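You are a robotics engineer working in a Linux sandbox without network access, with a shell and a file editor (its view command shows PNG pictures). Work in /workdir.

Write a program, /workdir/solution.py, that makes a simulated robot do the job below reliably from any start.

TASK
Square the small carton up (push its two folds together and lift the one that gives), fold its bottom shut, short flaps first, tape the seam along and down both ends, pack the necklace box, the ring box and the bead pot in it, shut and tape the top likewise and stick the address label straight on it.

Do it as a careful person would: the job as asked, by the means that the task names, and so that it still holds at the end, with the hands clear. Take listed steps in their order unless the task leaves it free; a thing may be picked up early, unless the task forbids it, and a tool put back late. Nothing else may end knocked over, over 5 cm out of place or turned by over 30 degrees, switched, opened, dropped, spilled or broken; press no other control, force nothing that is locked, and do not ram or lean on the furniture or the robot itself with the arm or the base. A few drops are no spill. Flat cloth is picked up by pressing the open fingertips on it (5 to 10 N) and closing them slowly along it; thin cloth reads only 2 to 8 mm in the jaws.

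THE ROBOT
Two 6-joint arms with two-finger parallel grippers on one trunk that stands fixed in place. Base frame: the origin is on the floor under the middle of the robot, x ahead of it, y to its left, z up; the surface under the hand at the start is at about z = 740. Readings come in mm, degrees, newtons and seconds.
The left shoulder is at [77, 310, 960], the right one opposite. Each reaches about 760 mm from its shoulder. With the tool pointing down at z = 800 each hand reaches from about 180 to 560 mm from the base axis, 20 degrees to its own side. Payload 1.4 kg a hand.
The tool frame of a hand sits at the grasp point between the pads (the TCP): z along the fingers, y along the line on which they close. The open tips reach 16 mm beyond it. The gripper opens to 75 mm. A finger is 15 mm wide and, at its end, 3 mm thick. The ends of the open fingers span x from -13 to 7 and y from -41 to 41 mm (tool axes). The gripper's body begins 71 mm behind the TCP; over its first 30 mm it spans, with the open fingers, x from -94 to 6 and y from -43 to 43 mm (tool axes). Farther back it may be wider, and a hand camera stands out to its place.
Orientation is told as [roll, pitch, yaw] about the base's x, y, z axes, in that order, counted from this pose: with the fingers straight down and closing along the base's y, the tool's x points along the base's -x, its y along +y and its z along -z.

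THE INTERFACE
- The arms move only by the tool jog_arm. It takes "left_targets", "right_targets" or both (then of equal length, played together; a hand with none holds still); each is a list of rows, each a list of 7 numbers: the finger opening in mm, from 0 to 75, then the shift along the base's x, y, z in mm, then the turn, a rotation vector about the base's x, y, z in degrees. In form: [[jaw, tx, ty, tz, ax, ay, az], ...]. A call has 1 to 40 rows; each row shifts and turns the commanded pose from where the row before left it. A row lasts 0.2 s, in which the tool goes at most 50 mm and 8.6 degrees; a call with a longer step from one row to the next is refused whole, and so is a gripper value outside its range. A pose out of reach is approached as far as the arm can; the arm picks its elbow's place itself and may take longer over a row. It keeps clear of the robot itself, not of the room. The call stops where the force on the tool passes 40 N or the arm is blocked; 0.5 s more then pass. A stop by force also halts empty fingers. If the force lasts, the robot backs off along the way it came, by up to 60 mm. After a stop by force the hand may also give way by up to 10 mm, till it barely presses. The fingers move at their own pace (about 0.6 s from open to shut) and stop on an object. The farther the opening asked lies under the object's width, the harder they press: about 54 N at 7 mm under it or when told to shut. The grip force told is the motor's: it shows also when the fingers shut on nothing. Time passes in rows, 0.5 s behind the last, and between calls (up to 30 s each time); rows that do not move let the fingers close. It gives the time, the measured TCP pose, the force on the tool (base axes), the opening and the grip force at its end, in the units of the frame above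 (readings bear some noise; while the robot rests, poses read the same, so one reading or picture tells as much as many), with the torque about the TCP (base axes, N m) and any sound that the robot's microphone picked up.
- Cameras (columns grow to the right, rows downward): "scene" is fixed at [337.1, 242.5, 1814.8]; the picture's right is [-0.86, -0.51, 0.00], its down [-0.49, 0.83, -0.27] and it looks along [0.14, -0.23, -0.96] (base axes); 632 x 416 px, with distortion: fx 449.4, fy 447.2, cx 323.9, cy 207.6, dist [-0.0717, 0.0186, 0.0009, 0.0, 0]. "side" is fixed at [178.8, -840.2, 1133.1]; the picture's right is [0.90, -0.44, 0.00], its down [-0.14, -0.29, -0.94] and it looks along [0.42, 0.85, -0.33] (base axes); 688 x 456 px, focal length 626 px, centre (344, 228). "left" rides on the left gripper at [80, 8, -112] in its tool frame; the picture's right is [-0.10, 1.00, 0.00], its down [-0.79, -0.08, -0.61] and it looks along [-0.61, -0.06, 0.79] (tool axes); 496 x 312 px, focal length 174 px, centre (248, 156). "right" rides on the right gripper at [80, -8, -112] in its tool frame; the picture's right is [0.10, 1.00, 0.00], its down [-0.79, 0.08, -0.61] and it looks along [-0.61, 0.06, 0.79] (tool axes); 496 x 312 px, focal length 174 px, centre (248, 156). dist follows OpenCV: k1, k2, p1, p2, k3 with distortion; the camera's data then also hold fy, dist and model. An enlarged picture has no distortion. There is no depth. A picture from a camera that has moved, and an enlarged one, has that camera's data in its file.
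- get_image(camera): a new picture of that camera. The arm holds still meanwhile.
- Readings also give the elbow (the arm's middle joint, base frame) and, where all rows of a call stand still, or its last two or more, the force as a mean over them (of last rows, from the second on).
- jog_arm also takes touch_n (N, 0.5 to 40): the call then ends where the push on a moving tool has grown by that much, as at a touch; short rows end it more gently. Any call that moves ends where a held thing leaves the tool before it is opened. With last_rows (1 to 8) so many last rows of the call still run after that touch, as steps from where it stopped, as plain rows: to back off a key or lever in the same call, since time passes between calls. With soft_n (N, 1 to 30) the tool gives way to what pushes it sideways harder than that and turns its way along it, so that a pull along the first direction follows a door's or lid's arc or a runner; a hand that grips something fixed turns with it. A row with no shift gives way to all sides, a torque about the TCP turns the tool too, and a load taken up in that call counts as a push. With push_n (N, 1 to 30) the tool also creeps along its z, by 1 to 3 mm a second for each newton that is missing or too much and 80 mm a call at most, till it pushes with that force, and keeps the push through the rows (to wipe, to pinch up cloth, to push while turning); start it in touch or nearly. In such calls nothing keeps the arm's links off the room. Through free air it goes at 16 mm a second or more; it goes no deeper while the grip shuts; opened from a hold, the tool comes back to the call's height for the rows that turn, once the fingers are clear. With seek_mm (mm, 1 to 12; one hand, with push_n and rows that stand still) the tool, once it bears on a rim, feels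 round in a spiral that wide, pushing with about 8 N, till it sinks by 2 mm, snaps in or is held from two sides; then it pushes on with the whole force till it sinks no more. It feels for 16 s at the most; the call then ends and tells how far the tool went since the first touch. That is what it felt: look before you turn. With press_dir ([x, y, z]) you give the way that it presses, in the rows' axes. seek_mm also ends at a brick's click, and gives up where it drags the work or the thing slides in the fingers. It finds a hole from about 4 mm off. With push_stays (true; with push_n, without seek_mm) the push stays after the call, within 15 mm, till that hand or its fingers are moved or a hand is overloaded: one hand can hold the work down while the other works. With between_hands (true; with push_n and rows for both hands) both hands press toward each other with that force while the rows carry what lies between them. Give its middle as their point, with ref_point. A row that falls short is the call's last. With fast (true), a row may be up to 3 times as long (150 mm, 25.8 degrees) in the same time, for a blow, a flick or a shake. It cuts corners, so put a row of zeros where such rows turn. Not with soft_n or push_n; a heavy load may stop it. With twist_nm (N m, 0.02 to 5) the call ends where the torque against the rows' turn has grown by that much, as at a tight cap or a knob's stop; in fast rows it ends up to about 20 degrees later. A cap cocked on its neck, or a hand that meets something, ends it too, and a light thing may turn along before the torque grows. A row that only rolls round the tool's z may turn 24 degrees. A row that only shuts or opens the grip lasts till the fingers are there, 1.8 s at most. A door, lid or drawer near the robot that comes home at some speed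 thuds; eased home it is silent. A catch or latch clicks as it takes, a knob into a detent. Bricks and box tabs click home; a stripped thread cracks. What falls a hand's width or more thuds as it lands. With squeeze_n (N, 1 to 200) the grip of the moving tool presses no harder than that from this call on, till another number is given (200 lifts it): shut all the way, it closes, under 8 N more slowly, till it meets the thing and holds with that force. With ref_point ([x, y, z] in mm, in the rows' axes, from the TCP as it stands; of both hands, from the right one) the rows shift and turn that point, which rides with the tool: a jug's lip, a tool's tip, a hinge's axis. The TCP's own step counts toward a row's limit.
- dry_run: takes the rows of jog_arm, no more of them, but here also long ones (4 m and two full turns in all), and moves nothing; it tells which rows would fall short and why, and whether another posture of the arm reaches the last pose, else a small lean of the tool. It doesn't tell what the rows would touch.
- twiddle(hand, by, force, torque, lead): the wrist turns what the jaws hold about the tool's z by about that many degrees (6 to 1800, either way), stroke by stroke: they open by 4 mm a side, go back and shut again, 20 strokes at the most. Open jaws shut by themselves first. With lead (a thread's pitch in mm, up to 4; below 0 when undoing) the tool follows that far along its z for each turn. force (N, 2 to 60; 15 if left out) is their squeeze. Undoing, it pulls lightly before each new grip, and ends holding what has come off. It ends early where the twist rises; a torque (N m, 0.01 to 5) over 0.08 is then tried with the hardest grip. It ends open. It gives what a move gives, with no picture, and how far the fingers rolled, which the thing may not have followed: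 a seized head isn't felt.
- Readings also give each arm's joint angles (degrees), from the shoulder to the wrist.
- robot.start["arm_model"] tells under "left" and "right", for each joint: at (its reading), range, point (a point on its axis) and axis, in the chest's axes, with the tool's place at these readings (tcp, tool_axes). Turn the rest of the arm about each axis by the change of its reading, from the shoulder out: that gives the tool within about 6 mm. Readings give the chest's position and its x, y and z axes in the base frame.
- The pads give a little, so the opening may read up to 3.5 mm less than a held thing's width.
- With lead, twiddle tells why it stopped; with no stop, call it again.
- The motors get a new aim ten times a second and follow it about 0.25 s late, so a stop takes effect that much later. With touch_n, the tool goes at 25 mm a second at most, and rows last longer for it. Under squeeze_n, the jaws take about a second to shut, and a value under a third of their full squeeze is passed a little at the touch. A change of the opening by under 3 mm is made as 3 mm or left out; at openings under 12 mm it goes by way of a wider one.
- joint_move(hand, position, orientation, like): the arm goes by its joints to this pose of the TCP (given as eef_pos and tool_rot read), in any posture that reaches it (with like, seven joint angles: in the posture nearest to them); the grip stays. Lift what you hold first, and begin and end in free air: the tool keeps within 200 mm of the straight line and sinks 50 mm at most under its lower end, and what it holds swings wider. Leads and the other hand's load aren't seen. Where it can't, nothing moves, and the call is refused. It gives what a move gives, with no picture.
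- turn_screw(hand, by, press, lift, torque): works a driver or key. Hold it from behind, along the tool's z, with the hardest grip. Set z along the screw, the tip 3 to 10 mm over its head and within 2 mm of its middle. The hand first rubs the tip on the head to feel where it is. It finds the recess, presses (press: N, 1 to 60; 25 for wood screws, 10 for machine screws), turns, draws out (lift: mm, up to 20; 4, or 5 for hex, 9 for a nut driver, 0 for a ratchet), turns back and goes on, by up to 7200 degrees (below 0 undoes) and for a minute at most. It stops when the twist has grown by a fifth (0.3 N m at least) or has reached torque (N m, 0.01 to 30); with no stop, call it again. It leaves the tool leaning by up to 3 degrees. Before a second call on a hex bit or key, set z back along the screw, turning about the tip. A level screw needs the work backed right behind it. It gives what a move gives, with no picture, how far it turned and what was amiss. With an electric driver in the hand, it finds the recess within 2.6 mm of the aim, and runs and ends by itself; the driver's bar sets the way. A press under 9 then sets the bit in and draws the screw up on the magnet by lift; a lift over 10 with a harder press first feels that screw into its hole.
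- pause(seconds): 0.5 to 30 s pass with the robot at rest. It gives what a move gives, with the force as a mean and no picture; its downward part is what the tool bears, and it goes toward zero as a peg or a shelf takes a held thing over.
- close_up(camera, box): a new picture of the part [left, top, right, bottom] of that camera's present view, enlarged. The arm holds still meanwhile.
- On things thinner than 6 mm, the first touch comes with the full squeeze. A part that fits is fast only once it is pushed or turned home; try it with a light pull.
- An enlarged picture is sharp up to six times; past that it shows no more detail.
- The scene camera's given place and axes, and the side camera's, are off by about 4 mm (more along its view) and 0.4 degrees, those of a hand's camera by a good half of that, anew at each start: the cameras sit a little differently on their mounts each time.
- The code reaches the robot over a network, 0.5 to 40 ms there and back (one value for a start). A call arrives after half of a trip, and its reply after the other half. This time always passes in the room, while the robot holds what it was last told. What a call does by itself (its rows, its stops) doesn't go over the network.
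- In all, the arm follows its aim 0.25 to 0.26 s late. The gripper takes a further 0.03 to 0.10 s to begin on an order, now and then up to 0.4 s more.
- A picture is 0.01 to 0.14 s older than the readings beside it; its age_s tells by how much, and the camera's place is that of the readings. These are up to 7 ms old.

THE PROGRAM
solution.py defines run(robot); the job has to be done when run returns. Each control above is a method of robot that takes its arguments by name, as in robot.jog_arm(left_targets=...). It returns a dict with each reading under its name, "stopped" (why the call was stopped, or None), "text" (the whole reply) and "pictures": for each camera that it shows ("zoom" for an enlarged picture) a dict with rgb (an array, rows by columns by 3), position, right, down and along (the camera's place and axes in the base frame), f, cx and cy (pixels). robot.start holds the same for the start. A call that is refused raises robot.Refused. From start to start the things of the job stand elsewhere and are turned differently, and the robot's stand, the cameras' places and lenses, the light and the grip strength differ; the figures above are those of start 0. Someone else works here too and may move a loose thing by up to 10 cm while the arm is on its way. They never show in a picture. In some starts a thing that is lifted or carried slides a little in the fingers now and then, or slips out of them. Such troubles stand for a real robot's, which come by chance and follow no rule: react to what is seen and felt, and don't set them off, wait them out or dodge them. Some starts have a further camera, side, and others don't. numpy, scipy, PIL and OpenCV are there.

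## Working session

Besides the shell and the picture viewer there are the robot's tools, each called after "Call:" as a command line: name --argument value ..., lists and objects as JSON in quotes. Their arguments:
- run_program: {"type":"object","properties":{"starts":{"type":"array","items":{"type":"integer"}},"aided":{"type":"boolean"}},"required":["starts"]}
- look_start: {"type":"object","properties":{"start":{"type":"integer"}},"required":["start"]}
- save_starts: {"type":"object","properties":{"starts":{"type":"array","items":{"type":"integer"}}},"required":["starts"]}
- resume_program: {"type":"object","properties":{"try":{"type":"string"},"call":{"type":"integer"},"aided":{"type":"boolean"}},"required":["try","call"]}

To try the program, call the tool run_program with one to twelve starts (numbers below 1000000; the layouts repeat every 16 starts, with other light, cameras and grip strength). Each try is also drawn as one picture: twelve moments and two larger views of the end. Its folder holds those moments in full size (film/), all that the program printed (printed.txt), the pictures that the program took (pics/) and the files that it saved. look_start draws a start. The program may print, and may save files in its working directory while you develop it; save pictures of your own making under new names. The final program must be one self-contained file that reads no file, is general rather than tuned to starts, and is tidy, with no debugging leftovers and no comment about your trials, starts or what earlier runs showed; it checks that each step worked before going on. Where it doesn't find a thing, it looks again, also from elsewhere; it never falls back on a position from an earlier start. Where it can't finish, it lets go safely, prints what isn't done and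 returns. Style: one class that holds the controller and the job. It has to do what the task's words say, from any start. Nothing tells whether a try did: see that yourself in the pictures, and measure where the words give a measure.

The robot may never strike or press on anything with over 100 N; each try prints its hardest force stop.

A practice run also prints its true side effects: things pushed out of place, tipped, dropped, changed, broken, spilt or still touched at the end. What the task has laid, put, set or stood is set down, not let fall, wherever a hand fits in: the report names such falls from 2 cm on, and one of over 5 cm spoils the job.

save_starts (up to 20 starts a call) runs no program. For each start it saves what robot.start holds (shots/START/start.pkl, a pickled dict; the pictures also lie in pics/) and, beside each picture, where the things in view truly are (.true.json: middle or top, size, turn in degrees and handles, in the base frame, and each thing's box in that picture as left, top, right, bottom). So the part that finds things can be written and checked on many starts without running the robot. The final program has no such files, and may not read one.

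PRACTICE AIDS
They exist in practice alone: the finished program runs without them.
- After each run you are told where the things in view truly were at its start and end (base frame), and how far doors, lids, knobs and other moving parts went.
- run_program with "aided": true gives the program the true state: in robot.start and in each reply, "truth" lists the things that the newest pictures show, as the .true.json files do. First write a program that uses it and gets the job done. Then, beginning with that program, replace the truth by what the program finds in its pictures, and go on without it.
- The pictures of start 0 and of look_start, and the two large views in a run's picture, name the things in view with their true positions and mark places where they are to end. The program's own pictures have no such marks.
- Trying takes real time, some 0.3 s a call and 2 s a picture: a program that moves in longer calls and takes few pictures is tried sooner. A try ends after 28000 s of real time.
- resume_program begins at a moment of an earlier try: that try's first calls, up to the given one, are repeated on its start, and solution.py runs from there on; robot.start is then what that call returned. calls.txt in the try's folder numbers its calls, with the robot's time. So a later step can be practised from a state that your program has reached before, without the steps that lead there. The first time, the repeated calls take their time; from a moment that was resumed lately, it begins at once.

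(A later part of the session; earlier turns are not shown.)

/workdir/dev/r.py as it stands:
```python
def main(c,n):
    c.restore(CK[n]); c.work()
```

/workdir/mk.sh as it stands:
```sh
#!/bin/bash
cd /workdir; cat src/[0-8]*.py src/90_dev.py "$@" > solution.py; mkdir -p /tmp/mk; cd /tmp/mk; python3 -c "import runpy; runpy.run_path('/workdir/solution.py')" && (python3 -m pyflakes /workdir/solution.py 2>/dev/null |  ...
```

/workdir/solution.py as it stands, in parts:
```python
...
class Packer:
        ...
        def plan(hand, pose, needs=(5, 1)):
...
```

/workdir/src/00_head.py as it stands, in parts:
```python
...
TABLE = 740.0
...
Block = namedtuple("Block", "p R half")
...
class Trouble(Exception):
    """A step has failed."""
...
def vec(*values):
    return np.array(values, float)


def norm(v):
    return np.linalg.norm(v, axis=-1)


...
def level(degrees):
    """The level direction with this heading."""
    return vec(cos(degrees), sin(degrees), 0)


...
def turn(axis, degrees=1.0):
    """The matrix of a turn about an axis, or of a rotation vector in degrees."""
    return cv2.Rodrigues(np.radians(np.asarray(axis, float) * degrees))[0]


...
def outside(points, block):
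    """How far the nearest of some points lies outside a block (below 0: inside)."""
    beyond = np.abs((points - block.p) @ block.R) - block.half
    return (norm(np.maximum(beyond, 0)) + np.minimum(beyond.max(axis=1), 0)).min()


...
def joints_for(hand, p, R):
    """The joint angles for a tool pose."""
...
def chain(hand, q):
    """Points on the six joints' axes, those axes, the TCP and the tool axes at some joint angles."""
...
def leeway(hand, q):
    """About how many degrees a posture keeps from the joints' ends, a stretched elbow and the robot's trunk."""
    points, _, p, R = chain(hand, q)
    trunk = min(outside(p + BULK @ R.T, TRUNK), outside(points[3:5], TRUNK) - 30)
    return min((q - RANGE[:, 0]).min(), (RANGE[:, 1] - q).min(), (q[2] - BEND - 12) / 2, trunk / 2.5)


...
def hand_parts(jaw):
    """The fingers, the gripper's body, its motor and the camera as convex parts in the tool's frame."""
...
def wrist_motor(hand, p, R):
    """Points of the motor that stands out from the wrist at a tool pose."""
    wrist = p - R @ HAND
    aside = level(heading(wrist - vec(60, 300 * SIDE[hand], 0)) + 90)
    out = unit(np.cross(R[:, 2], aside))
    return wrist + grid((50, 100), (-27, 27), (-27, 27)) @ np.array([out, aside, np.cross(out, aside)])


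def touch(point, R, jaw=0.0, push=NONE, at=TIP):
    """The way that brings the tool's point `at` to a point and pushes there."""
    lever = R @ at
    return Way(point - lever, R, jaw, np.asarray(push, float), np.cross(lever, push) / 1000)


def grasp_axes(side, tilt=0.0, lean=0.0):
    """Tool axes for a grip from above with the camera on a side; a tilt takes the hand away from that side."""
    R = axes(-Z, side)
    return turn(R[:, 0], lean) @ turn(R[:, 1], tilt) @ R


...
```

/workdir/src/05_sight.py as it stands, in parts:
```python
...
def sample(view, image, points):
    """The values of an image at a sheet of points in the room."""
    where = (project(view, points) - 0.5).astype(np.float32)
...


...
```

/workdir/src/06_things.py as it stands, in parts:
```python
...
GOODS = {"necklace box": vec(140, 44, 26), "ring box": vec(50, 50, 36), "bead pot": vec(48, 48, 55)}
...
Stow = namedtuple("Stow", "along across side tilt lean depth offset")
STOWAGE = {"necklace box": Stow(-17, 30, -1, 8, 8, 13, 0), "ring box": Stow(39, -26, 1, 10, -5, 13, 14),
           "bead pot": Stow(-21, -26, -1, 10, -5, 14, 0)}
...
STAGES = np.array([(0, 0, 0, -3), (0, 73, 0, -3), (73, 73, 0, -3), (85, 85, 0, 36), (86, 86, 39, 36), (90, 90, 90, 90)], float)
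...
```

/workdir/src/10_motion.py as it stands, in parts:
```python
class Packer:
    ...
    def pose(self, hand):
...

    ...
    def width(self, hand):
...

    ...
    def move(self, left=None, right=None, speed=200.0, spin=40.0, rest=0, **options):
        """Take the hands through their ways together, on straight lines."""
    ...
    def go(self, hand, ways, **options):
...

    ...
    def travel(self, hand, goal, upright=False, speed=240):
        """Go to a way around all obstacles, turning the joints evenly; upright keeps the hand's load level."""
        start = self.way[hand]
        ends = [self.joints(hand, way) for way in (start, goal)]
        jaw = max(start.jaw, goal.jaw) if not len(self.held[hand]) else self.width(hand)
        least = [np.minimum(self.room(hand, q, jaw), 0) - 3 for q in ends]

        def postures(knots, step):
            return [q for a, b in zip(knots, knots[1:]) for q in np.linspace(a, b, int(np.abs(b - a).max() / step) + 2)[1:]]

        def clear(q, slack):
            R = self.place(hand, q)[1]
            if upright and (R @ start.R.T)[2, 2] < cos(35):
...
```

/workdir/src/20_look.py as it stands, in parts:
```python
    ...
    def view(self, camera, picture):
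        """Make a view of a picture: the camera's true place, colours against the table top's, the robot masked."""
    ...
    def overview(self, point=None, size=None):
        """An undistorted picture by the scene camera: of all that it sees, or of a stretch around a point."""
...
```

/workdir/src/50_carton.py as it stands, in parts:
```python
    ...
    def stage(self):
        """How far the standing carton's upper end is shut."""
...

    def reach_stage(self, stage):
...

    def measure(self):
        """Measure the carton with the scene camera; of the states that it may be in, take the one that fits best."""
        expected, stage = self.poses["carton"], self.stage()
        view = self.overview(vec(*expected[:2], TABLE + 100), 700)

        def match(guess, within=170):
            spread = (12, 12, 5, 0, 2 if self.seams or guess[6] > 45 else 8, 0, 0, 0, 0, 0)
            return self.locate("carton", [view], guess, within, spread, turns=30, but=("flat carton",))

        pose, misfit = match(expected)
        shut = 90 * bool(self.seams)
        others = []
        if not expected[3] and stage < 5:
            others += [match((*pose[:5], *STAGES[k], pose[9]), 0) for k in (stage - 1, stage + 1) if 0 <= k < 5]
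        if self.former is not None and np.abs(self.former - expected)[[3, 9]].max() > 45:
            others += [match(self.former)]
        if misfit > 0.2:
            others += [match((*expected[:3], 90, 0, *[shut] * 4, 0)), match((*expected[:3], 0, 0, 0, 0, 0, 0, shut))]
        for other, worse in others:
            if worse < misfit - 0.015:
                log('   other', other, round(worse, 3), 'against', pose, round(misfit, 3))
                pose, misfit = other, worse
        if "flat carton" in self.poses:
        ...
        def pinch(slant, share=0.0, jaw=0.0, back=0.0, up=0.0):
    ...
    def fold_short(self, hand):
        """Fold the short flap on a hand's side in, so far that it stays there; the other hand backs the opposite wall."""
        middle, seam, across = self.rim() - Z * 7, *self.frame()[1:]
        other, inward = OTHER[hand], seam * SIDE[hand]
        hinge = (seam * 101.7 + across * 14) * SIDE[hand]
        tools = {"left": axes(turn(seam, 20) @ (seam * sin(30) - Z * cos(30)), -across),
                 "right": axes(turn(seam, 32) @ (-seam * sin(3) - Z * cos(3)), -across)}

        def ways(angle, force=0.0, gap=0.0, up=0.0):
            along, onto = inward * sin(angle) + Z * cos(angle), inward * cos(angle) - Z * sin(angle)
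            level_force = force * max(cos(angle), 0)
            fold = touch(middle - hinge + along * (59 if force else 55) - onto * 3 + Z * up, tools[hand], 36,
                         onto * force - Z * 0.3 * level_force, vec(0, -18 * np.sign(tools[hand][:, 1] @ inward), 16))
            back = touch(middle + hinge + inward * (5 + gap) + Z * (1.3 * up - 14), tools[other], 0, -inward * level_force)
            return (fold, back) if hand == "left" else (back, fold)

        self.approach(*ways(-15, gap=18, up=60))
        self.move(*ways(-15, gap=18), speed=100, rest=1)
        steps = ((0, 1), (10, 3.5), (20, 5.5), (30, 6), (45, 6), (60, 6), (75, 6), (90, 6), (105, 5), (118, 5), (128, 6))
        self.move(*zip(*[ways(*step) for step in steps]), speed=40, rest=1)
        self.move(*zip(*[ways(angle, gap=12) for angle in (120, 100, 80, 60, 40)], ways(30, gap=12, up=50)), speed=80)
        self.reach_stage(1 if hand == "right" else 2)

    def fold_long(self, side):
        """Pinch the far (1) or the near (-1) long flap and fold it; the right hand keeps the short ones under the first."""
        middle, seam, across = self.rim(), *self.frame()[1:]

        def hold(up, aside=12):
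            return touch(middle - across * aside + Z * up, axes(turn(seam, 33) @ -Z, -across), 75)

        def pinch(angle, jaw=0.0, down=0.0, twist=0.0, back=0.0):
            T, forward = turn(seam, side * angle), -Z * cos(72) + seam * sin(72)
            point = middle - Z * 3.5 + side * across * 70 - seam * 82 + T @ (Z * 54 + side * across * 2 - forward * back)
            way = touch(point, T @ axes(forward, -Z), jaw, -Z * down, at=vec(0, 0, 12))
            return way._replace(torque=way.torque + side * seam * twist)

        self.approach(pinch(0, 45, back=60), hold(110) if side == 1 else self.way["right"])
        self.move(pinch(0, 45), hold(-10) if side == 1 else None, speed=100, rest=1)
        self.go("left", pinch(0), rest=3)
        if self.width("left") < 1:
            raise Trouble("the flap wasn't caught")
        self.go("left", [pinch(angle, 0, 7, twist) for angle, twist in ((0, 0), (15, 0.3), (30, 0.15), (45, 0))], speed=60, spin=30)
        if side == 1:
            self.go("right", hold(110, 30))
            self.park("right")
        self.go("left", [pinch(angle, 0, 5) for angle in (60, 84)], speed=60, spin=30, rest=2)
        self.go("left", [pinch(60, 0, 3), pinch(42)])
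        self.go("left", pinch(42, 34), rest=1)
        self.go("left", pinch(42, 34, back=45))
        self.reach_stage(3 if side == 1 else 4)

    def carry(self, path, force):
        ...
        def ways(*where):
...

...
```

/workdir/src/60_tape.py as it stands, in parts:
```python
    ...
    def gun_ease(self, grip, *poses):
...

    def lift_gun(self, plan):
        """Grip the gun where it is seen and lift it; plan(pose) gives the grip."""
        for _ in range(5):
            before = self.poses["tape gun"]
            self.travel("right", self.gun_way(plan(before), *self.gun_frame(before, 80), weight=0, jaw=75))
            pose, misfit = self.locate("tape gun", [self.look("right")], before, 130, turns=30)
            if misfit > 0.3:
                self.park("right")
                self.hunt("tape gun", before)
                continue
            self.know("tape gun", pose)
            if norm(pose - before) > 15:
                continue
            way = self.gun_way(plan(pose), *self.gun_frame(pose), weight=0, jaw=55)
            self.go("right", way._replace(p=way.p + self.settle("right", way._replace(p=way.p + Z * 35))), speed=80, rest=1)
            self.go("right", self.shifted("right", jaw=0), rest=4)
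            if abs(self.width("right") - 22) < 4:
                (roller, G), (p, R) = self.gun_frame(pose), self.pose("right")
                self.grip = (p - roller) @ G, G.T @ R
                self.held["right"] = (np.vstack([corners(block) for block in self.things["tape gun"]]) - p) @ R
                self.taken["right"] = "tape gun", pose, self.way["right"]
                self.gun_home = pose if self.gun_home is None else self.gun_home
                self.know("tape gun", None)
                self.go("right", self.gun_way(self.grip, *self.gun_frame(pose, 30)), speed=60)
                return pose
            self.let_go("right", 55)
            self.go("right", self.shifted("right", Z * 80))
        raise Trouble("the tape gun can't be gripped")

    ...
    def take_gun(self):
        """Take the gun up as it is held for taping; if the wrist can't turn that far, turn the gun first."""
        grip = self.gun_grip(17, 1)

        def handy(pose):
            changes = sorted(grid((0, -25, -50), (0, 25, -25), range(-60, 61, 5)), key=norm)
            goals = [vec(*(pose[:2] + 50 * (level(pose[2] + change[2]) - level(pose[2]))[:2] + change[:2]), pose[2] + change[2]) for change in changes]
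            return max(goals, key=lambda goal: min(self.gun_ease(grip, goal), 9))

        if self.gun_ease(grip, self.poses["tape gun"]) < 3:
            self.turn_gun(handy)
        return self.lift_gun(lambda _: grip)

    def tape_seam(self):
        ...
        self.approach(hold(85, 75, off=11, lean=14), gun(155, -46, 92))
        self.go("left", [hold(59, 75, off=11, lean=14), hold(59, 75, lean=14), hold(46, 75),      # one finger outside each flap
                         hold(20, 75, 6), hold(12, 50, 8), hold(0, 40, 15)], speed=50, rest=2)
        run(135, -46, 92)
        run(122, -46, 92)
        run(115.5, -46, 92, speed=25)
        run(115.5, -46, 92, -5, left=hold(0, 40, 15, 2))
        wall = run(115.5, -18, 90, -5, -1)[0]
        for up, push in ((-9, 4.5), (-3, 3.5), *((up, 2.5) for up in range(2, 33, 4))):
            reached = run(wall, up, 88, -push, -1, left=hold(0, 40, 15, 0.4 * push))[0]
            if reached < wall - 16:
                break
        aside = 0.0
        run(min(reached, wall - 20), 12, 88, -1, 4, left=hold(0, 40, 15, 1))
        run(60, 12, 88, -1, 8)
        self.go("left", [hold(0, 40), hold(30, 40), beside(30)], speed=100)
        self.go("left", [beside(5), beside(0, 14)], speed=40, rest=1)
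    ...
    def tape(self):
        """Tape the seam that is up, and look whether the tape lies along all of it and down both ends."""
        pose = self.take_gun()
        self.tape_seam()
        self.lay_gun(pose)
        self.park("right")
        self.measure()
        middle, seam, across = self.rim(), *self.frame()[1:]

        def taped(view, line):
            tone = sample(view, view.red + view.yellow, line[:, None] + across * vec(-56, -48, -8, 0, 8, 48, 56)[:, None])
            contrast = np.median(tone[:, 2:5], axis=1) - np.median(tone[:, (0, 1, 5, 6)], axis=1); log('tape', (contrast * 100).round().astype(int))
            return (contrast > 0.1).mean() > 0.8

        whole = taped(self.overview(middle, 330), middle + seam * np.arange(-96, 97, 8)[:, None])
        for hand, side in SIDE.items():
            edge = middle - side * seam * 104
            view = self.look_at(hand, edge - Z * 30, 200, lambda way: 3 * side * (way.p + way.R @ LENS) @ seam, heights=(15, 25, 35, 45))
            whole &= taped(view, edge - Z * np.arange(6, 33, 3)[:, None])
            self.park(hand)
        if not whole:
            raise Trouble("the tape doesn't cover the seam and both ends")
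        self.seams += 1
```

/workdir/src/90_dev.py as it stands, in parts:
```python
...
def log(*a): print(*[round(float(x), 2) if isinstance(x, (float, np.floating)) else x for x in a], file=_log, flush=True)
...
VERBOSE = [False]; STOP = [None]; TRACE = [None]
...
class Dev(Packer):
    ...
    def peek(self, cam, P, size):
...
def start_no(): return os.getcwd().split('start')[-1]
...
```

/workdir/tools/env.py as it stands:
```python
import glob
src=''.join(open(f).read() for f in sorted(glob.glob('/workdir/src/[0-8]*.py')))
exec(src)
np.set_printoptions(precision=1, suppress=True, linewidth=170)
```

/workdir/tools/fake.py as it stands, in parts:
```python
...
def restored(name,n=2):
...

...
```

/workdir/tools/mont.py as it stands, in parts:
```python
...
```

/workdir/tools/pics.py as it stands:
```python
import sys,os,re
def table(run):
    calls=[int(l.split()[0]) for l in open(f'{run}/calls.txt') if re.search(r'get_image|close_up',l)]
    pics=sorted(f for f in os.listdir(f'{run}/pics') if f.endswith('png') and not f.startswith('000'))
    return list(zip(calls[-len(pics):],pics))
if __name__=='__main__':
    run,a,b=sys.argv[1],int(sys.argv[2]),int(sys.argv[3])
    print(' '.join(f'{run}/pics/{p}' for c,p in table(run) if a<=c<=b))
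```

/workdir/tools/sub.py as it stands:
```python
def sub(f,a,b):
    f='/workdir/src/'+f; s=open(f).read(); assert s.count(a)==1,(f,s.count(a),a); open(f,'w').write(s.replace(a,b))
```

```bash
cd /workdir && cat > /tmp/e1.py <<'E'
exec(open('/workdir/tools/sub.py').read())
sub('60_tape.py','''for up, push in ((-9, 4.5), (-3, 3.5), *((up, 2.5) for up in range(2, 33, 4))):''','''for up, push in ((-11, 3.5), (-5, 3), *((up, 2.5) for up in range(0, 33, 4))):''')
sub('60_tape.py','''            tone = sample(view, view.red + view.yellow, line[:, None] + across * vec(-56, -48, -8, 0, 8, 48, 56)[:, None])
            contrast = np.median(tone[:, 2:5], axis=1) - np.median(tone[:, (0, 1, 5, 6)], axis=1); log('tape', (contrast * 100).round().astype(int))
            return (contrast > 0.1).mean() > 0.8

        whole = taped(self.overview(middle, 330), middle + seam * np.arange(-96, 97, 8)[:, None])''','''            """Tape is redder than the card beside it, or brighter where it shines."""
            sheet = line[:, None] + across * vec(-56, -48, -8, 0, 8, 48, 56)[:, None]
            red, light = (np.median(tone[:, 2:5], axis=1) - np.median(tone[:, (0, 1, 5, 6)], axis=1)
                          for tone in (sample(view, view.red, sheet), sample(view, view.light, sheet)))
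            log('tape', ((red + 0.25 * np.maximum(light, 0)) * 100).round().astype(int))
            return (red + 0.25 * np.maximum(light, 0) < 0.03).sum() < 2

        whole = taped(self.overview(middle, 330), middle + seam * np.arange(-96, 97, 8)[:, None])''')
sub('60_tape.py','np.arange(6, 33, 3)[:, None]','np.arange(9, 31, 3)[:, None]')
E
python3 /tmp/e1.py; grep -v 't#' runs/103_start30/log.txt | sed -n '/STEP #4[2-9]/,/TROUBLE #467/p' | cut -c1-260; python3 tools/mont.py /tmp/m.png 2 1 $(python3 tools/pics.py runs/103_start30 460 480)
```

```text
STEP #431 1064s fold the top's near flap
confirm 0
   m#443 0.12 [ 483 -188  -56    0    0   86   86   39   36   90] [ 482.4 -189.4  -55.3] wall 89.1 bot 90 90 90 90 top 87 87 41 41
STEP #444 1093s slide the carton to where it can tape the top
confirm 0
   m#454 0.10 [ 445 -108  -38    0    1   86   86   39   36   90]  wall 89.1 bot 90 90 90 90 top 87 87 41 41
STEP #455 1134s tape the top
confirm 0
   !#467 stopped in row 27 (left hand): the arm was blocked (hand on something outside); the commanded pose is now the measured one
TROUBLE #467 an arm was stopped (stopped in row 27 (left hand): the arm was blocked (hand on something outside); the commanded pose is now the measured one) ['tape:1497', 'tape_seam:1459', 'go:492', 'move:1766', 'move:489', 'play:515']
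STEP #479 1194s tape the top
   !#485 right hand out of reach, approached as far as the arm can: row 4 (row 4: joint 6 at its end (1 is at the shoulder); short by 12.0 mm and 3.0 degrees)
TROUBLE #485 an arm was stopped (out of reach) ['tape:1496', 'take_gun:1430', 'lift_gun:1400', 'go:492', 'move:1766', 'move:489', 'play:515']
   m#493 0.12 [ 450 -114  -38    0    1   86   86   39   36   90]  wall 89.1 bot 90 90 90 90 top 87 87 47 47
moved tape gun [ 446.9 -637.8    9.8] 0.08
STEP #494 1218s tape the top
   IK#508 right [ 392.1 -712.4  839.7] [-58.6  53.5  63.3  56.1  75.2 118.7] -0.7
   IK#508 right [ 381.8 -736.3  840. ] [-60.4  54.3  61.9  55.2  75.8 124.6] -6.6
   IK#512 right [ 360.6 -645.5  884.8] [ -40.7   25.9   99.3   39.    96.2 -119.5] -1.5
   IK#512 right [ 373.8 -645.3  874.4] [ -39.9   28.    99.    37.5   96.7 -127.4] -9.4
   IK#512 right [ 386.8 -643.8  863.4] [ -39.1   30.    98.8   35.9   97.2 -135.3] -17.3
   IK#512 right [ 399.4 -641.   852. ] [ -38.3   32.    98.6   34.4   97.6 -143.2] -25.2
   IK#512 right [ 411.4 -636.9  840. ] [ -37.5   34.    98.3   32.9   98.1 -151.2] -33.2
   IK#514 right [ 413.3 -633.9  795. ] [ -37.5   38.8  102.2   23.9   97.4 -153.8] -35.8
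   IK#515 right [ 413.3 -633.9  760. ] [ -37.5   43.7  103.3   17.9   97.4 -153.8] -35.8
   IK#516 right [ 413.3 -633.9  760. ] [ -37.5   43.7  103.3   17.9   97.4 -153.8] -35.8
confirm 6602
TROUBLE #520 the carton has been moved ['tape:1497', 'tape_seam:1458', 'approach:613', 'confirm:773']
   m#529 0.04 [413 -39 -43   0   2  86  86  39  36  90]  wall 89.1 bot 90 90 90 90 top 87 87 46 46
moved tape gun [ 431.8 -721.6 -103.1] 0.13
STEP #530 1304s slide the carton to where it can tape the top
confirm 0
   other [432.2 -94.3 -38.9   0.    1.8  85.   85.    0.   36.   90. ] 0.09 against [431.  -94.2 -38.5   0.   -0.4  86.   86.   39.   36.   90. ] 0.11
   m#540 0.09 [432 -94 -39   0   2  85  85   0  36  90]  wall 89.2 bot 90 90 90 90 top 87 87 46 46
STEP #541 1341s slide the carton to where it can fold the top's near flap
confirm 0
   m#551 0.12 [ 476 -182  -55    0    2   85   85    0   36   90] [ 474.5 -180.8  -53.8] wall 89.2 bot 90 90 90 90 top 87 87 46 46
STEP #552 1381s fold the top's near flap
confirm 0
TROUBLE #557 the flap wasn't caught ['fold_long:1237']
   m#562 0.12 [ 476 -182  -54    0    2   85   85    0   36   90] [ 474.5 -180.8  -53.8] wall 89.2 bot 90 90 90 90 top 87 87 46 46
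STEP #563 1404s fold the top's near flap
confirm 0
TROUBLE #568 the flap wasn't caught ['fold_long:1237']
   m#573 0.11 [ 477 -182  -54    0    2   85   85    0   36   90] [ 475.4 -181.   -54.1] wall 89.2 bot 90 90 90 90 top 87 87 46 46
STEP #574 1427s fold the top's near flap
confirm 0
TROUBLE #579 the flap wasn't caught ['fold_long:1237']
   m#584 0.12 [ 476 -182  -55    0    3   85   85    0   36   90] [ 475.4 -181.   -54.1] wall 89.2 bot 90 90 90 90 top 87 87 46 46
STEP #585 1451s fold the top's near flap
END cpu 204.77
```

View /tmp/m.png

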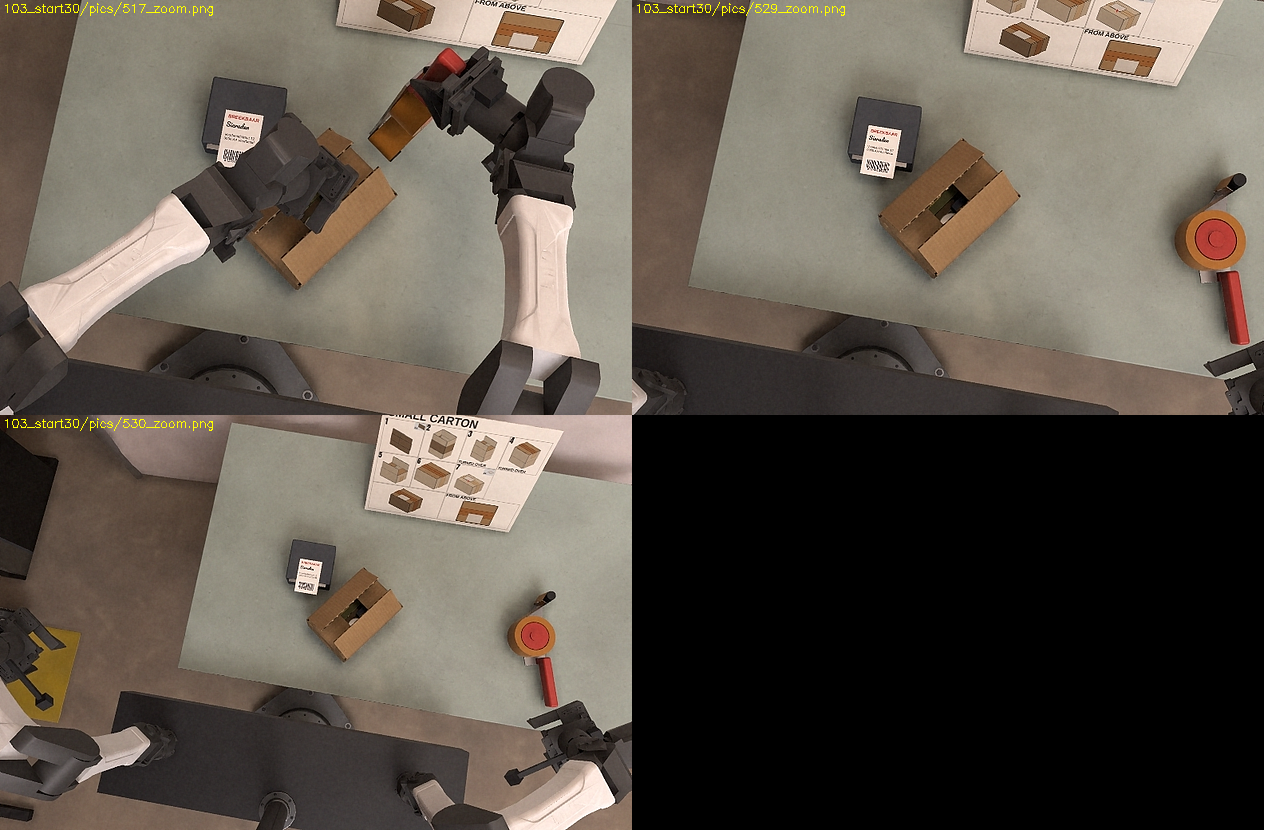

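```bash
cd /workdir && grep -v 't#' runs/103_start36/log.txt | sed -n '/STEP #26[0-9]/,/IK#348/p' | cut -c1-200; grep -v 't#' runs/103_start35/log.txt | sed -n '/STEP #4[0-9][0-9]/,/TROUBLE #440/p' | cut -c1-200 | head -20;  python3 tools/mont.py /tmp/m.png 4 0.55 $(python3 tools/pics.py runs/103_start36 300 350) $(python3 tools/pics.py runs/103_start35 408 438)
```

```text
STEP #264 651s roll the carton over
confirm 0
   m#274 0.01 [ 476 -157  -50   90   -3   90   90   90   90    0] [ 475.2 -157.8  -49. ] wall 89.0 bot 90 90 90 90 top -1 1 1 1
STEP #275 692s stand the carton with its top up
confirm 0
   m#285 0.05 [ 484 -187  -56    0    1    0    0    0   -3   90] [ 482.  -189.   -55.2] wall 89.0 bot 90 90 90 90 top -1 1 -6 1
STEP #286 727s pack the necklace box
confirm 0
   !#313 the right forearm leant on something, up to 4 N
   !#314 the right forearm leant on something, up to 9 N
inside necklace box [-18.2  31.    1.2] 0.18
   m#319 0.10 [ 489 -184  -55    0    1    0    0    0   -3   90] [ 487.7 -186.5  -54.6] wall 89.0 bot 90 90 90 90 top -1 1 -6 1
STEP #320 793s pack the ring box
   IK#348 right [409.2 102.3 848.3] [ 56.6  73.   21.5  82.9  98.2 -86.4] -2.1
STEP #406 1014s pack the bead pot
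confirm 0
inside bead pot [ -9.7 -27.7 -45.7] 0.24
   m#424 0.08 [ 482 -185  -53    0    0    0    0    0   -3   90] [ 482.  -188.6  -53.2] wall 89.4 bot 90 90 90 90 top -1 1 -6 1
STEP #425 1050s fold the top's right flap
confirm 0
   other [ 489.2 -187.8  -56.5    0.     0.6   73.    73.     0.    -3.    90. ] 0.06 against [ 490.2 -189.5  -56.4    0.     0.5    0.    73.     0.    -3.    90. ] 0.08
   m#434 0.06 [ 489 -188  -57    0    1   73   73    0   -3   90] [ 487.6 -190.2  -56.1] wall 89.4 bot 90 90 90 90 top -1 70 -6 1
STEP #435 1082s fold the top's far flap
confirm 0
TROUBLE #440 the flap wasn't caught ['fold_long:1237']
STEP #450 1115s fold the top's far flap
confirm 0
TROUBLE #455 the flap wasn't caught ['fold_long:1237']
   m#464 0.06 [ 498 -196  -62    0    1   73   73    0   -3   90] [ 497.3 -198.2  -62.5] wall 89.4 bot 90 90 90 90 top 1 69 -6 -2
STEP #465 1148s fold the top's far flap
confirm 0
TROUBLE #470 the flap wasn't caught ['fold_long:1237']
   m#479 0.07 [ 503 -201  -65    0    1   73   73    0   -3   90] [ 501.7 -203.6  -64.7] wall 89.4 bot 90 90 90 90 top 1 70 -6 -2
STEP #480 1180s slide the carton to where it can fold the top's far flap
```

View /tmp/m.png

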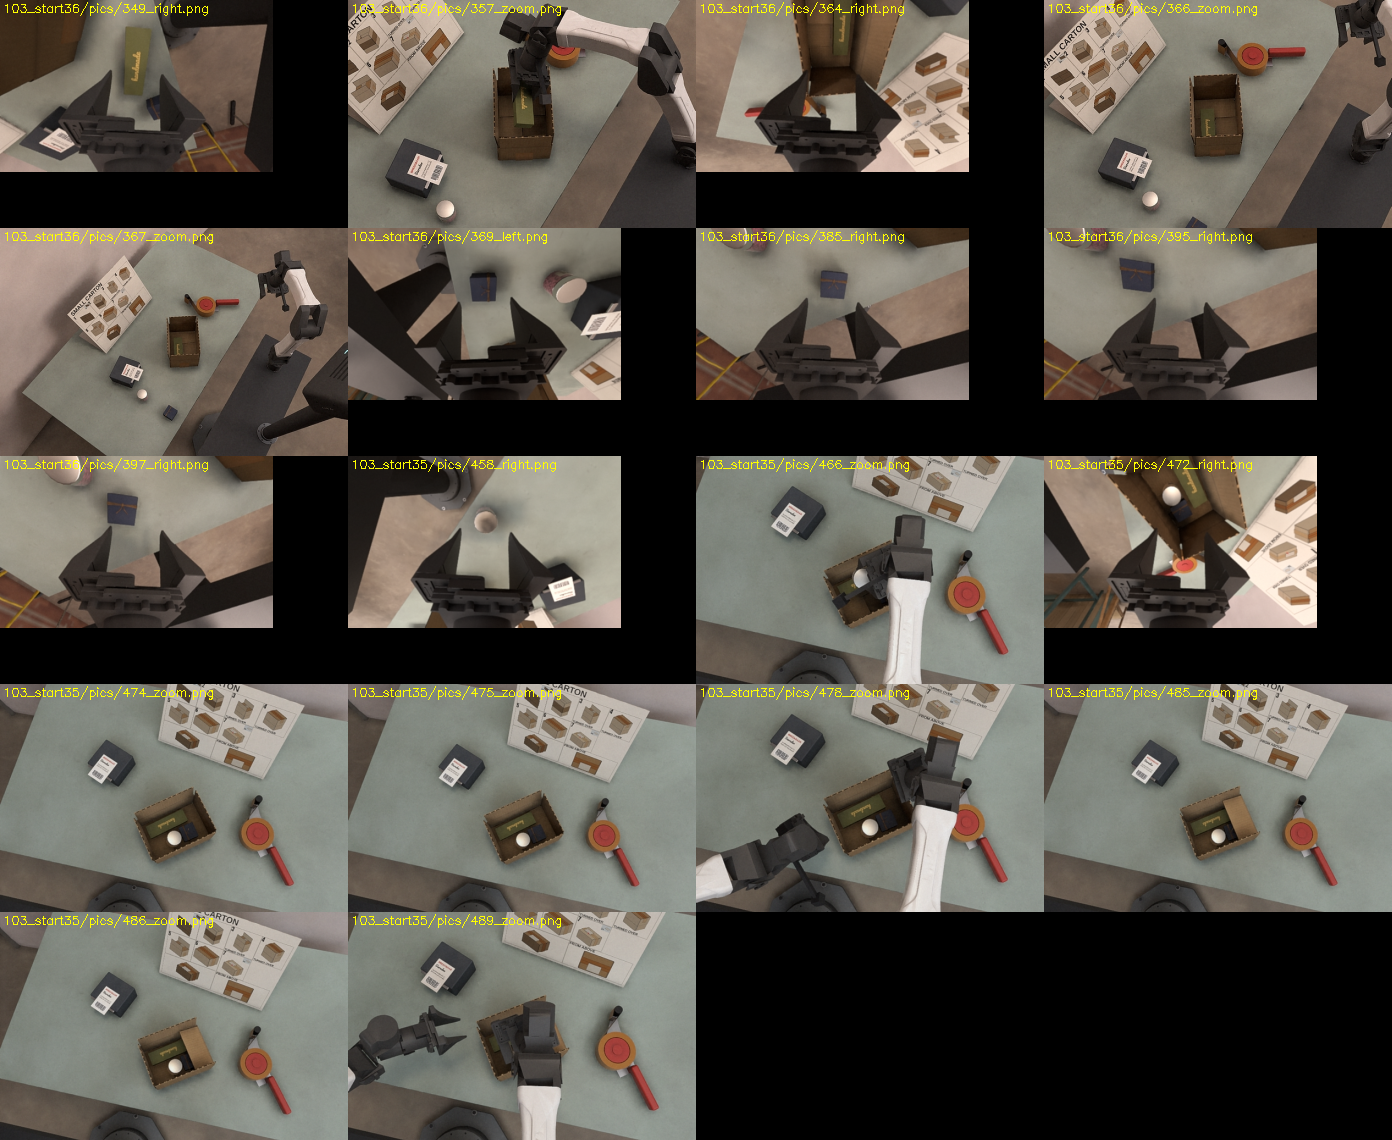

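```bash
cd /workdir && cat > dev/q20.py <<'E'
exec(open('/workdir/tools/fake.py').read())
np.set_printoptions(precision=0,suppress=True)
c=restored('103_36_320'); print({k:v for k,v in c.poses.items()}, c.truth['ring box']['centre'])
for n in (364,425): 
    try: d=restored(f'103_36_{n+1 if 0 else n}'); print(d.poses.get('ring box'), d.truth['ring box']['centre'],d.truth['ring box']['n'])
    except Exception as e: print(e)
def clearance(place,name,stow):
    size=GOODS[name]; middle=vec(*place[:2],TABLE); seam,across=level(place[2]),level(place[2]+90)
    def way(up,aside,lean):
        point = middle + seam * (stow.along - stow.side * stow.offset) + across * aside + Z * (8 + size[2] - stow.depth + up)
        return touch(point, grasp_axes(stow.side * seam, stow.tilt, stow.side * lean), 0)
    rim=np.array([middle+seam*a+across*b+Z*175 for a in np.linspace(-102,102,30) for b in (-72,72)]+[middle+seam*a+across*b+Z*172 for b in np.linspace(-72,72,20) for a in (-102,102)])
    out=[]
    for st in ((38,0.4*stow.across,0),(33,stow.across,stow.lean),(0,stow.across,stow.lean)):
        w=way(*st); q=joints_for('right',w.p,w.R); P=chain('right',q)[0]
        fore=np.linspace(P[2],P[3],20); link=np.linspace(P[3],P[4],6)
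        out.append((round(norm(fore[:,None]-rim).min()),round(norm(link[:,None]-rim).min()),round(norm(wrist_motor('right',w.p,w.R)[:,None]-rim).min()),round(leeway('right',q))))
    return out
for place in ((465,-175,-54),(475,-183,-55),(484,-192,-56),(489,-186,-55)):
    for name in GOODS: print(place,name,clearance(place,name,STOWAGE[name]))
E
python3 dev/q20.py; ls ck | grep 103_36 | tr '\n' ' '; sed -n 305,316p runs/103_start36/calls.txt
```

```text
{'feeder': array([651.,  92.,   8.]), 'bead pot': array([516., 139.,   3.]), 'label': array([616.,  79.,  12.]), 'ring box': array([360., 140.,   3.]), 'tape gun': array([ 476., -486.,   35.]), 'carton': array([ 489., -184.,  -55.,    0.,    1.,    0.,    0.,    0.,   -3.,   90.])} [362.0, 136.0, 758.0]
[Errno 2] No such file or directory: '/workdir/ck/103_36_364.pkl'
[Errno 2] No such file or directory: '/workdir/ck/103_36_425.pkl'
(465, -175, -54) necklace box [(144, 79, 29, 24), (139, 74, 29, 27), (109, 55, 4, 28)]
(465, -175, -54) ring box [(152, 86, 44, 15), (147, 82, 30, 15), (117, 60, 9, 15)]
(465, -175, -54) bead pot [(167, 99, 52, 26), (160, 94, 39, 21), (129, 68, 14, 27)]
(475, -183, -55) necklace box [(144, 79, 29, 22), (139, 74, 29, 26), (109, 55, 4, 27)]
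(475, -183, -55) ring box [(152, 86, 44, 15), (147, 82, 30, 15), (117, 60, 8, 15)]
(475, -183, -55) bead pot [(167, 99, 52, 24), (160, 94, 39, 20), (129, 68, 14, 26)]
(484, -192, -56) necklace box [(144, 79, 29, 21), (139, 74, 29, 24), (109, 55, 4, 25)]
(484, -192, -56) ring box [(152, 86, 44, 14), (147, 82, 30, 14), (117, 60, 8, 14)]
(484, -192, -56) bead pot [(167, 99, 52, 23), (160, 94, 39, 19), (129, 68, 14, 24)]
(489, -186, -55) necklace box [(144, 79, 29, 19), (139, 74, 29, 23), (109, 55, 4, 24)]
(489, -186, -55) ring box [(152, 86, 44, 14), (147, 82, 30, 14), (117, 60, 8, 14)]
(489, -186, -55) bead pot [(167, 99, 52, 22), (160, 94, 38, 17), (129, 68, 14, 23)]
103_36_0.pkl 103_36_108.pkl 103_36_119.pkl 103_36_129.pkl 103_36_139.pkl 103_36_154.pkl 103_36_167.pkl 103_36_178.pkl 103_36_253.pkl 103_36_264.pkl 103_36_275.pkl 103_36_286.pkl 103_36_320.pkl 103_36_368.pkl 103_36_40.pkl 103_36_429.pkl 103_36_488.pkl 103_36_551.pkl 305 767.2 s jog_arm
306 768.1 s jog_arm
307 769.2 s jog_arm
308 772.6 s jog_arm
309 773.3 s jog_arm
310 778.1 s jog_arm
311 778.1 s close_up
312 782.4 s jog_arm
313 783.5 s jog_arm
314 784.9 s jog_arm
315 788.0 s jog_arm
316 789.3 s jog_arm
```

```bash
cd /workdir && cat > dev/q20.py <<'E'
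exec(open('/workdir/tools/fake.py').read())
np.set_printoptions(precision=0,suppress=True)
for n in (368,429): d=restored(f'103_36_{n}'); print(d.poses.get('ring box'), d.truth['ring box'])
def dense(p):
    lo=p[0]; return p
def clearance(place,name,stow):
    size=GOODS[name]; middle=vec(*place[:2],TABLE); seam,across=level(place[2]),level(place[2]+90); Q=turn(Z,place[2])
    def way(up,aside,lean):
        point = middle + seam * (stow.along - stow.side * stow.offset) + across * aside + Z * (8 + size[2] - stow.depth + up)
        return touch(point, grasp_axes(stow.side * seam, stow.tilt, stow.side * lean), 0)
    walls=[Block(middle+Q@vec(a,b,87),Q,vec(*h,87)) for a,b,h in ((102,0,(2,72)),(-102,0,(2,72)),(0,72,(102,2)),(0,-72,(102,2)))]
    w=way(0,stow.across,stow.lean); m=wrist_motor('right',w.p,w.R); m=np.vstack([m[:4]+(m[4:]-m[:4])*s for s in np.linspace(0,1,11)]); m=np.vstack([m,*[(m[i::4]*s+m[j::4]*(1-s)) for i,j in ((0,1),(0,2),(1,3),(2,3)) for s in (0.25,0.5,0.75)]])
    h=w.p+np.vstack(hand_parts(size[1]+9))@w.R.T
    return [round(outside(m,b)) for b in walls],[round(outside(h,b)) for b in walls],round(leeway('right',joints_for('right',w.p,w.R))), (m.min(0)[2]-TABLE).round()
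place=(484,-192,-56)
for name in GOODS: print(name,STOWAGE[name],clearance(place,name,STOWAGE[name]))
s=STOWAGE['necklace box']
for ch in (dict(depth=10),dict(tilt=0),dict(tilt=14),dict(tilt=18),dict(lean=12),dict(offset=15),dict(offset=-15),dict(depth=10,lean=11,tilt=14)): print(ch,clearance(place,'necklace box',s._replace(**ch)))
E
python3 dev/q20.py
```

```text
[437.  98.  -7.] {'name': 'ring box', 'centre': [437.0, 96.0, 765.0], 'size': [50.0, 50.0, 36.0], 'yaw': 176.0, 'tilt': 90, 'foot_top_z': [740.0, 790.0], 'n': 368}
[435.  98. -14.] {'name': 'ring box', 'centre': [438.0, 96.0, 765.0], 'size': [50.0, 50.0, 36.0], 'yaw': 175.0, 'tilt': 90, 'foot_top_z': [740.0, 790.0], 'n': 429}
necklace box Stow(along=-17, across=30, side=-1, tilt=8, lean=8, depth=13, offset=0) ([-1, 150, -2, 110], [8, 8, -2, 38], 25, np.float64(170.0))
ring box Stow(along=39, across=-26, side=1, tilt=10, lean=-5, depth=13, offset=14) ([101, 35, -2, 100], [5, 12, 35, -2], 14, np.float64(171.0))
bead pot Stow(along=-21, across=-26, side=-1, tilt=10, lean=-5, depth=14, offset=0) ([5, 151, 4, 88], [8, 9, 36, -2], 24, np.float64(178.0))
{'depth': 10} ([-1, 150, 0, 111], [8, 8, -2, 38], 25, np.float64(173.0))
{'tilt': 0} ([19, 123, 8, 113], [17, 5, -1, 38], 28, np.float64(181.0))
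{'tilt': 14} ([-2, 169, -1, 110], [-1, 22, -1, 38], 23, np.float64(159.0))
{'tilt': 18} ([0, 181, -1, 111], [1, 31, -1, 38], 21, np.float64(149.0))
{'lean': 12} ([-2, 151, 0, 98], [8, 8, 2, 32], 29, np.float64(171.0))
{'offset': 15} ([-2, 166, -1, 110], [-1, 23, -2, 38], 24, np.float64(170.0))
{'offset': -15} ([4, 133, -2, 112], [23, 0, -2, 38], 27, np.float64(170.0))
{'depth': 10, 'lean': 11, 'tilt': 14} ([-1, 170, -2, 102], [-1, 22, -2, 34], 25, np.float64(163.0))
```

```bash
cd /workdir && cat > /tmp/e1.py <<'E'
exec(open('/workdir/tools/sub.py').read())
sub('50_carton.py','''        expected, stage = self.poses["carton"], self.stage()
''','''        expected = self.poses["carton"]
''')
sub('50_carton.py','''        if not expected[3] and stage < 5:
            others += [match((*pose[:5], *STAGES[k], pose[9]), 0) for k in (stage - 1, stage + 1) if 0 <= k < 5]
''','')
sub('50_carton.py','''        self.move(*zip(*[ways(*step) for step in steps]), speed=40, rest=1)
        self.move(*zip(*[ways(angle, gap=12) for angle in (120, 100, 80, 60, 40)], ways(30, gap=12, up=50)), speed=80)
        self.reach_stage(1 if hand == "right" else 2)
''','''        self.move(*zip(*[ways(*step) for step in steps]), speed=40, rest=1); log('short', (self.pose(hand)[0] - self.way[hand].p) @ np.column_stack([inward, across, Z]))
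        if norm(self.pose(hand)[0] - self.way[hand].p) > 30:
            raise Trouble("the flap isn't felt under the finger")
        self.reach_stage(1 if hand == "right" else 2)
        self.move(*zip(*[ways(angle, gap=12) for angle in (120, 100, 80, 60, 40)], ways(30, gap=12, up=50)), speed=80)
''')
sub('50_carton.py','''speed=60, spin=30, rest=2)
        self.go("left", [pinch(60, 0, 3), pinch(42)])''','''speed=60, spin=30, rest=2)
        if self.width("left") < 1:
            raise Trouble("the flap has slipped out")
        self.reach_stage(3 if side == 1 else 4)
        self.go("left", [pinch(60, 0, 3), pinch(42)])''')
sub('50_carton.py','''        self.go("left", pinch(42, 34, back=45))
        self.reach_stage(3 if side == 1 else 4)
''','''        self.go("left", pinch(42, 34, back=45))
''')
sub('10_motion.py','''        jaw = max(start.jaw, goal.jaw) if''','''        if leeway(hand, ends[1]) < 0:
            raise Trouble(f"the {hand} arm can't reach its goal")
        jaw = max(start.jaw, goal.jaw) if''')
sub('60_tape.py','''            if norm(pose - before) > 15:
                continue
''','''            if norm(pose - before) > 15:
                continue
            if self.gun_ease(plan(pose), pose) < 0:
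                break
''')
sub('60_tape.py','self.poses["tape gun"]) < 3:','self.poses["tape gun"]) < 5:')
sub('06_things.py','Stow(-17, 30, -1, 8, 8, 13, 0)','Stow(-17, 30, -1, 3, 10, 12, 0)')
E
python3 /tmp/e1.py; cat > dev/a.py <<'E'
CK={'36':'103_36_320','30':'103_30_455'}; STOP[0]='trouble'
if start_no()=='36': TRACE[:]=['pack']; VERBOSE[0]=True
else: TRACE[:]=['tape_seam']; VERBOSE[0]=True
_t=Dev.trace
def tr(s,tag,*a):
    if start_no()=='36':
        s.peek('side' if 'side' in s.cams else 'scene',vec(390,90,780),300); t=s.truth['ring box']; log(tag,t['centre'],t['yaw'],t.get('tilt'))
    else: _t(s,tag,*a)
Dev.trace=tr
E
./mk.sh dev/r.py dev/a.py
```

```text
built
```

Call:
resume_program --try "103_start36" --call 320 --aided true

```text
start 36: the program ran to its end; ended at 847 s after 48 calls; force stops 0; side effects: none; picture: runs/104_start36/film.png
truly, at the start (base frame, mm): small carton middle [475.0, -249.0, 742.0], turned 0.0 degrees; necklace box middle [431.0, 43.0, 753.0], turned 179.0 degrees; small carton inside top [475.0, -293.0, 813.0], turned 0.0 degrees; ring box middle [463.0, -61.0, 758.0], turned 178.0 degrees; bead pot middle [521.0, 140.0, 767.0], turned 166.0 degrees; address label middle [617.0, 81.0, 815.0], turned -78.0 degrees; small carton left wall middle [445.0, -249.0, 748.0], turned to 2.0 degrees (shut 90.0, open 0.0); small carton left bottom flap middle [444.0, -331.0, 748.0], turned to 0.0 degrees (shut 90.0, open 0.0); small carton left top flap middle [445.0, -166.0, 748.0], turned to 0.0 degrees (shut 90.0, open 0.0); small carton front bottom flap middle [475.0, -335.0, 742.0], turned to 0.0 degrees (shut 90.0, open 0.0); small carton front top flap middle [475.0, -162.0, 742.0], turned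 to 0.0 degrees (shut 90.0, open 0.0); small carton back wall middle [615.0, -249.0, 751.0], turned to 178.0 degrees (shut 90.0, open 0.0); red tape gun middle [499.0, -513.0, 769.0], turned 5.0 degrees; small carton back bottom flap middle [614.0, -335.0, 751.0], turned to 0.0 degrees (shut 90.0, open 0.0); small carton back top flap middle [615.0, -163.0, 751.0], turned to 0.0 degrees (shut 90.0, open 0.0); small carton right bottom flap middle [645.0, -331.0, 744.0], turned to -0.0 degrees (shut 90.0, open 0.0)
truly, at the end (base frame, mm): small carton middle [550.0, -143.0, 792.0], turned -55.0 degrees; necklace box middle [504.0, -155.0, 760.0], turned 125.0 degrees; small carton inside top [491.0, -184.0, 748.0], turned -55.0 degrees; ring box middle [432.0, 100.0, 758.0], turned 150.0 degrees; bead pot middle [521.0, 140.0, 767.0], turned 166.0 degrees; address label middle [617.0, 81.0, 815.0], turned -78.0 degrees; small carton left top flap middle [433.0, -101.0, 875.0], turned to -0.9 degrees (shut 90.0, open 0.0); small carton left wall middle [433.0, -101.0, 792.0], turned to 89.0 degrees (shut 90.0, open 0.0); small carton left bottom flap middle [454.0, -130.0, 746.0], turned to 89.9 degrees (shut 90.0, open 0.0); small carton front top flap middle [553.0, -141.0, 879.0], turned to -5.8 degrees (shut 90.0, open 0.0); small carton front bottom flap middle [521.0, -163.0, 742.0], turned to 90.3 degrees (shut 90.0, open 0.0); small carton back top flap middle [434.0, -227.0, 879.0], turned to 1.2 degrees (shut 90.0, open 0.0); small carton back wall middle [434.0, -227.0, 792.0], turned to 91.0 degrees (shut 90.0, open 0.0); small carton back bottom flap middle [463.0, -207.0, 742.0], turned to 90.3 degrees (shut 90.0, open 0.0); label feeder middle [654.0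, 89.0, 777.0], turned -78.0 degrees; small carton right bottom flap middle [530.0, -239.0, 746.0], turned to 89.9 degrees (shut 90.0, open 0.0)
truly, parts that move: small carton left wall turns from 90 (shut) to 0 (open) degrees: 2 at the start, 2 to 135 on the way, 89 at the end; small carton left bottom flap turns from 90 (shut) to 0 (open) degrees: 0 at the start, 0 to 136.6 on the way, 89.9 at the end; small carton left top flap turns from 90 (shut) to 0 (open) degrees: 0 at the start, -0.9 to 0.4 on the way, -0.9 at the end; small carton front bottom flap turns from 90 (shut) to 0 (open) degrees: 0 at the start, -1.3 to 90.3 on the way, 90.3 at the end; small carton front top flap turns from 90 (shut) to 0 (open) degrees: 0 at the start, -22.4 to 2.9 on the way, -5.8 at the end; small carton back wall turns from 90 (shut) to 0 (open) degrees: 178 at the start, 45 to 178 on the way, 91 at the end; small carton back bottom flap turns from 90 (shut) to 0 (open) degrees: 0 at the start, -25.1 to 90.3 on the way, 90.3 at the end; small carton back top flap turns from 90 (shut) to 0 (open) degrees: 0 at the start, 0 to 1.3 on the way, 1.2 at the end
```

Call:
resume_program --try "103_start30" --call 455 --aided true

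```text
start 30: the program ran to its end; ended at 1168 s after 13 calls; force stops 0; side effects: order carton back top is still touched; order carton front top is still touched; order gun is still touched; picture: runs/105_start30/film.png
truly, at the start (base frame, mm): small carton middle [424.0, -192.0, 742.0], turned -79.0 degrees; necklace box middle [420.0, 10.0, 753.0], turned -94.0 degrees; small carton inside top [380.0, -200.0, 813.0], turned -79.0 degrees; ring box middle [277.0, -38.0, 758.0], turned -146.0 degrees; bead pot middle [398.0, 134.0, 767.0], turned 72.0 degrees; address label middle [538.0, 30.0, 815.0], turned -90.0 degrees; small carton front bottom flap middle [339.0, -208.0, 742.0], turned to 0.0 degrees (shut 90.0, open 0.0); small carton left bottom flap middle [337.0, -178.0, 748.0], turned to 0.0 degrees (shut 90.0, open 0.0); small carton back bottom flap middle [365.0, -345.0, 751.0], turned to 0.0 degrees (shut 90.0, open 0.0); small carton right bottom flap middle [375.0, -374.0, 744.0], turned to -0.0 degrees (shut 90.0, open 0.0); small carton left wall middle [418.0, -162.0, 748.0], turned to 2.0 degrees (shut 90.0, open 0.0); small carton back wall middle [450.0, -329.0, 751.0], turned to 178.0 degrees (shut 90.0, open 0.0); small carton right wall middle [456.0, -359.0, 744.0], turned to 2.0 degrees (shut 90.0, open 0.0); small carton left top flap middle [499.0, -147.0, 748.0], turned to 0.0 degrees (shut 90.0, open 0.0); small carton front top flap middle [509.0, -176.0, 742.0], turned to 0.0 degrees (shut 90.0, open 0.0); small carton back top flap middle [535.0, -313.0, 751.0], turned to 0.0 degrees (shut 90.0, open 0.0)
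truly, at the end (base frame, mm): small carton middle [500.0, -51.0, 792.0], turned -37.0 degrees; necklace box middle [463.0, -70.0, 760.0], turned -35.0 degrees; small carton inside top [456.0, -108.0, 748.0], turned -37.0 degrees; ring box middle [475.0, -150.0, 765.0], turned -127.0 degrees; bead pot middle [427.0, -120.0, 773.0], turned -111.0 degrees; address label middle [538.0, 30.0, 815.0], turned -90.0 degrees; small carton back top flap middle [435.0, -139.0, 854.0], turned to 72.6 degrees (shut 90.0, open 0.0); small carton front top flap middle [479.0, -78.0, 853.0], turned to 73.4 degrees (shut 90.0, open 0.0); small carton right top flap middle [510.0, -149.0, 840.0], turned to 88.7 degrees (shut 90.0, open 0.0); small carton left top flap middle [405.0, -69.0, 840.0], turned to 88.8 degrees (shut 90.0, open 0.0); red tape gun middle [602.0, -232.0, 919.0], turned 165.0 degrees; small carton back wall middle [415.0, -167.0, 792.0], turned to 90.9 degrees (shut 90.0, open 0.0); small carton right wall middle [538.0, -170.0, 792.0], turned to 89.2 degrees (shut 90.0, open 0.0); small carton left wall middle [376.0, -47.0, 792.0], turned to 89.2 degrees (shut 90.0, open 0.0); small carton back bottom flap middle [436.0, -138.0, 742.0], turned to 90.1 degrees (shut 90.0, open 0.0); small carton front bottom flap middle [478.0, -79.0, 742.0], turned to 90.1 degrees (shut 90.0, open 0.0)
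truly, parts that move: small carton front bottom flap turns from 90 (shut) to 0 (open) degrees: 0 at the start, -1.4 to 90.3 on the way, 90.1 at the end; small carton left bottom flap turns from 90 (shut) to 0 (open) degrees: 0 at the start, 0 to 136 on the way, 89.8 at the end; small carton back bottom flap turns from 90 (shut) to 0 (open) degrees: 0 at the start, -19.8 to 90.3 on the way, 90.1 at the end; small carton right bottom flap turns from 90 (shut) to 0 (open) degrees: -0 at the start, -0 to 127.9 on the way, 89.8 at the end; small carton left wall turns from 90 (shut) to 0 (open) degrees: 2 at the start, 2 to 135 on the way, 89.2 at the end; small carton back wall turns from 90 (shut) to 0 (open) degrees: 178 at the start, 45 to 178 on the way, 90.9 at the end; small carton right wall turns from 90 (shut) to 0 (open) degrees: 2 at the start, 2 to 135 on the way, 89.2 at the end; small carton left top flap turns from 90 (shut) to 0 (open) degrees: 0 at the start, -2.2 to 132.9 on the way, 88.8 at the end
```

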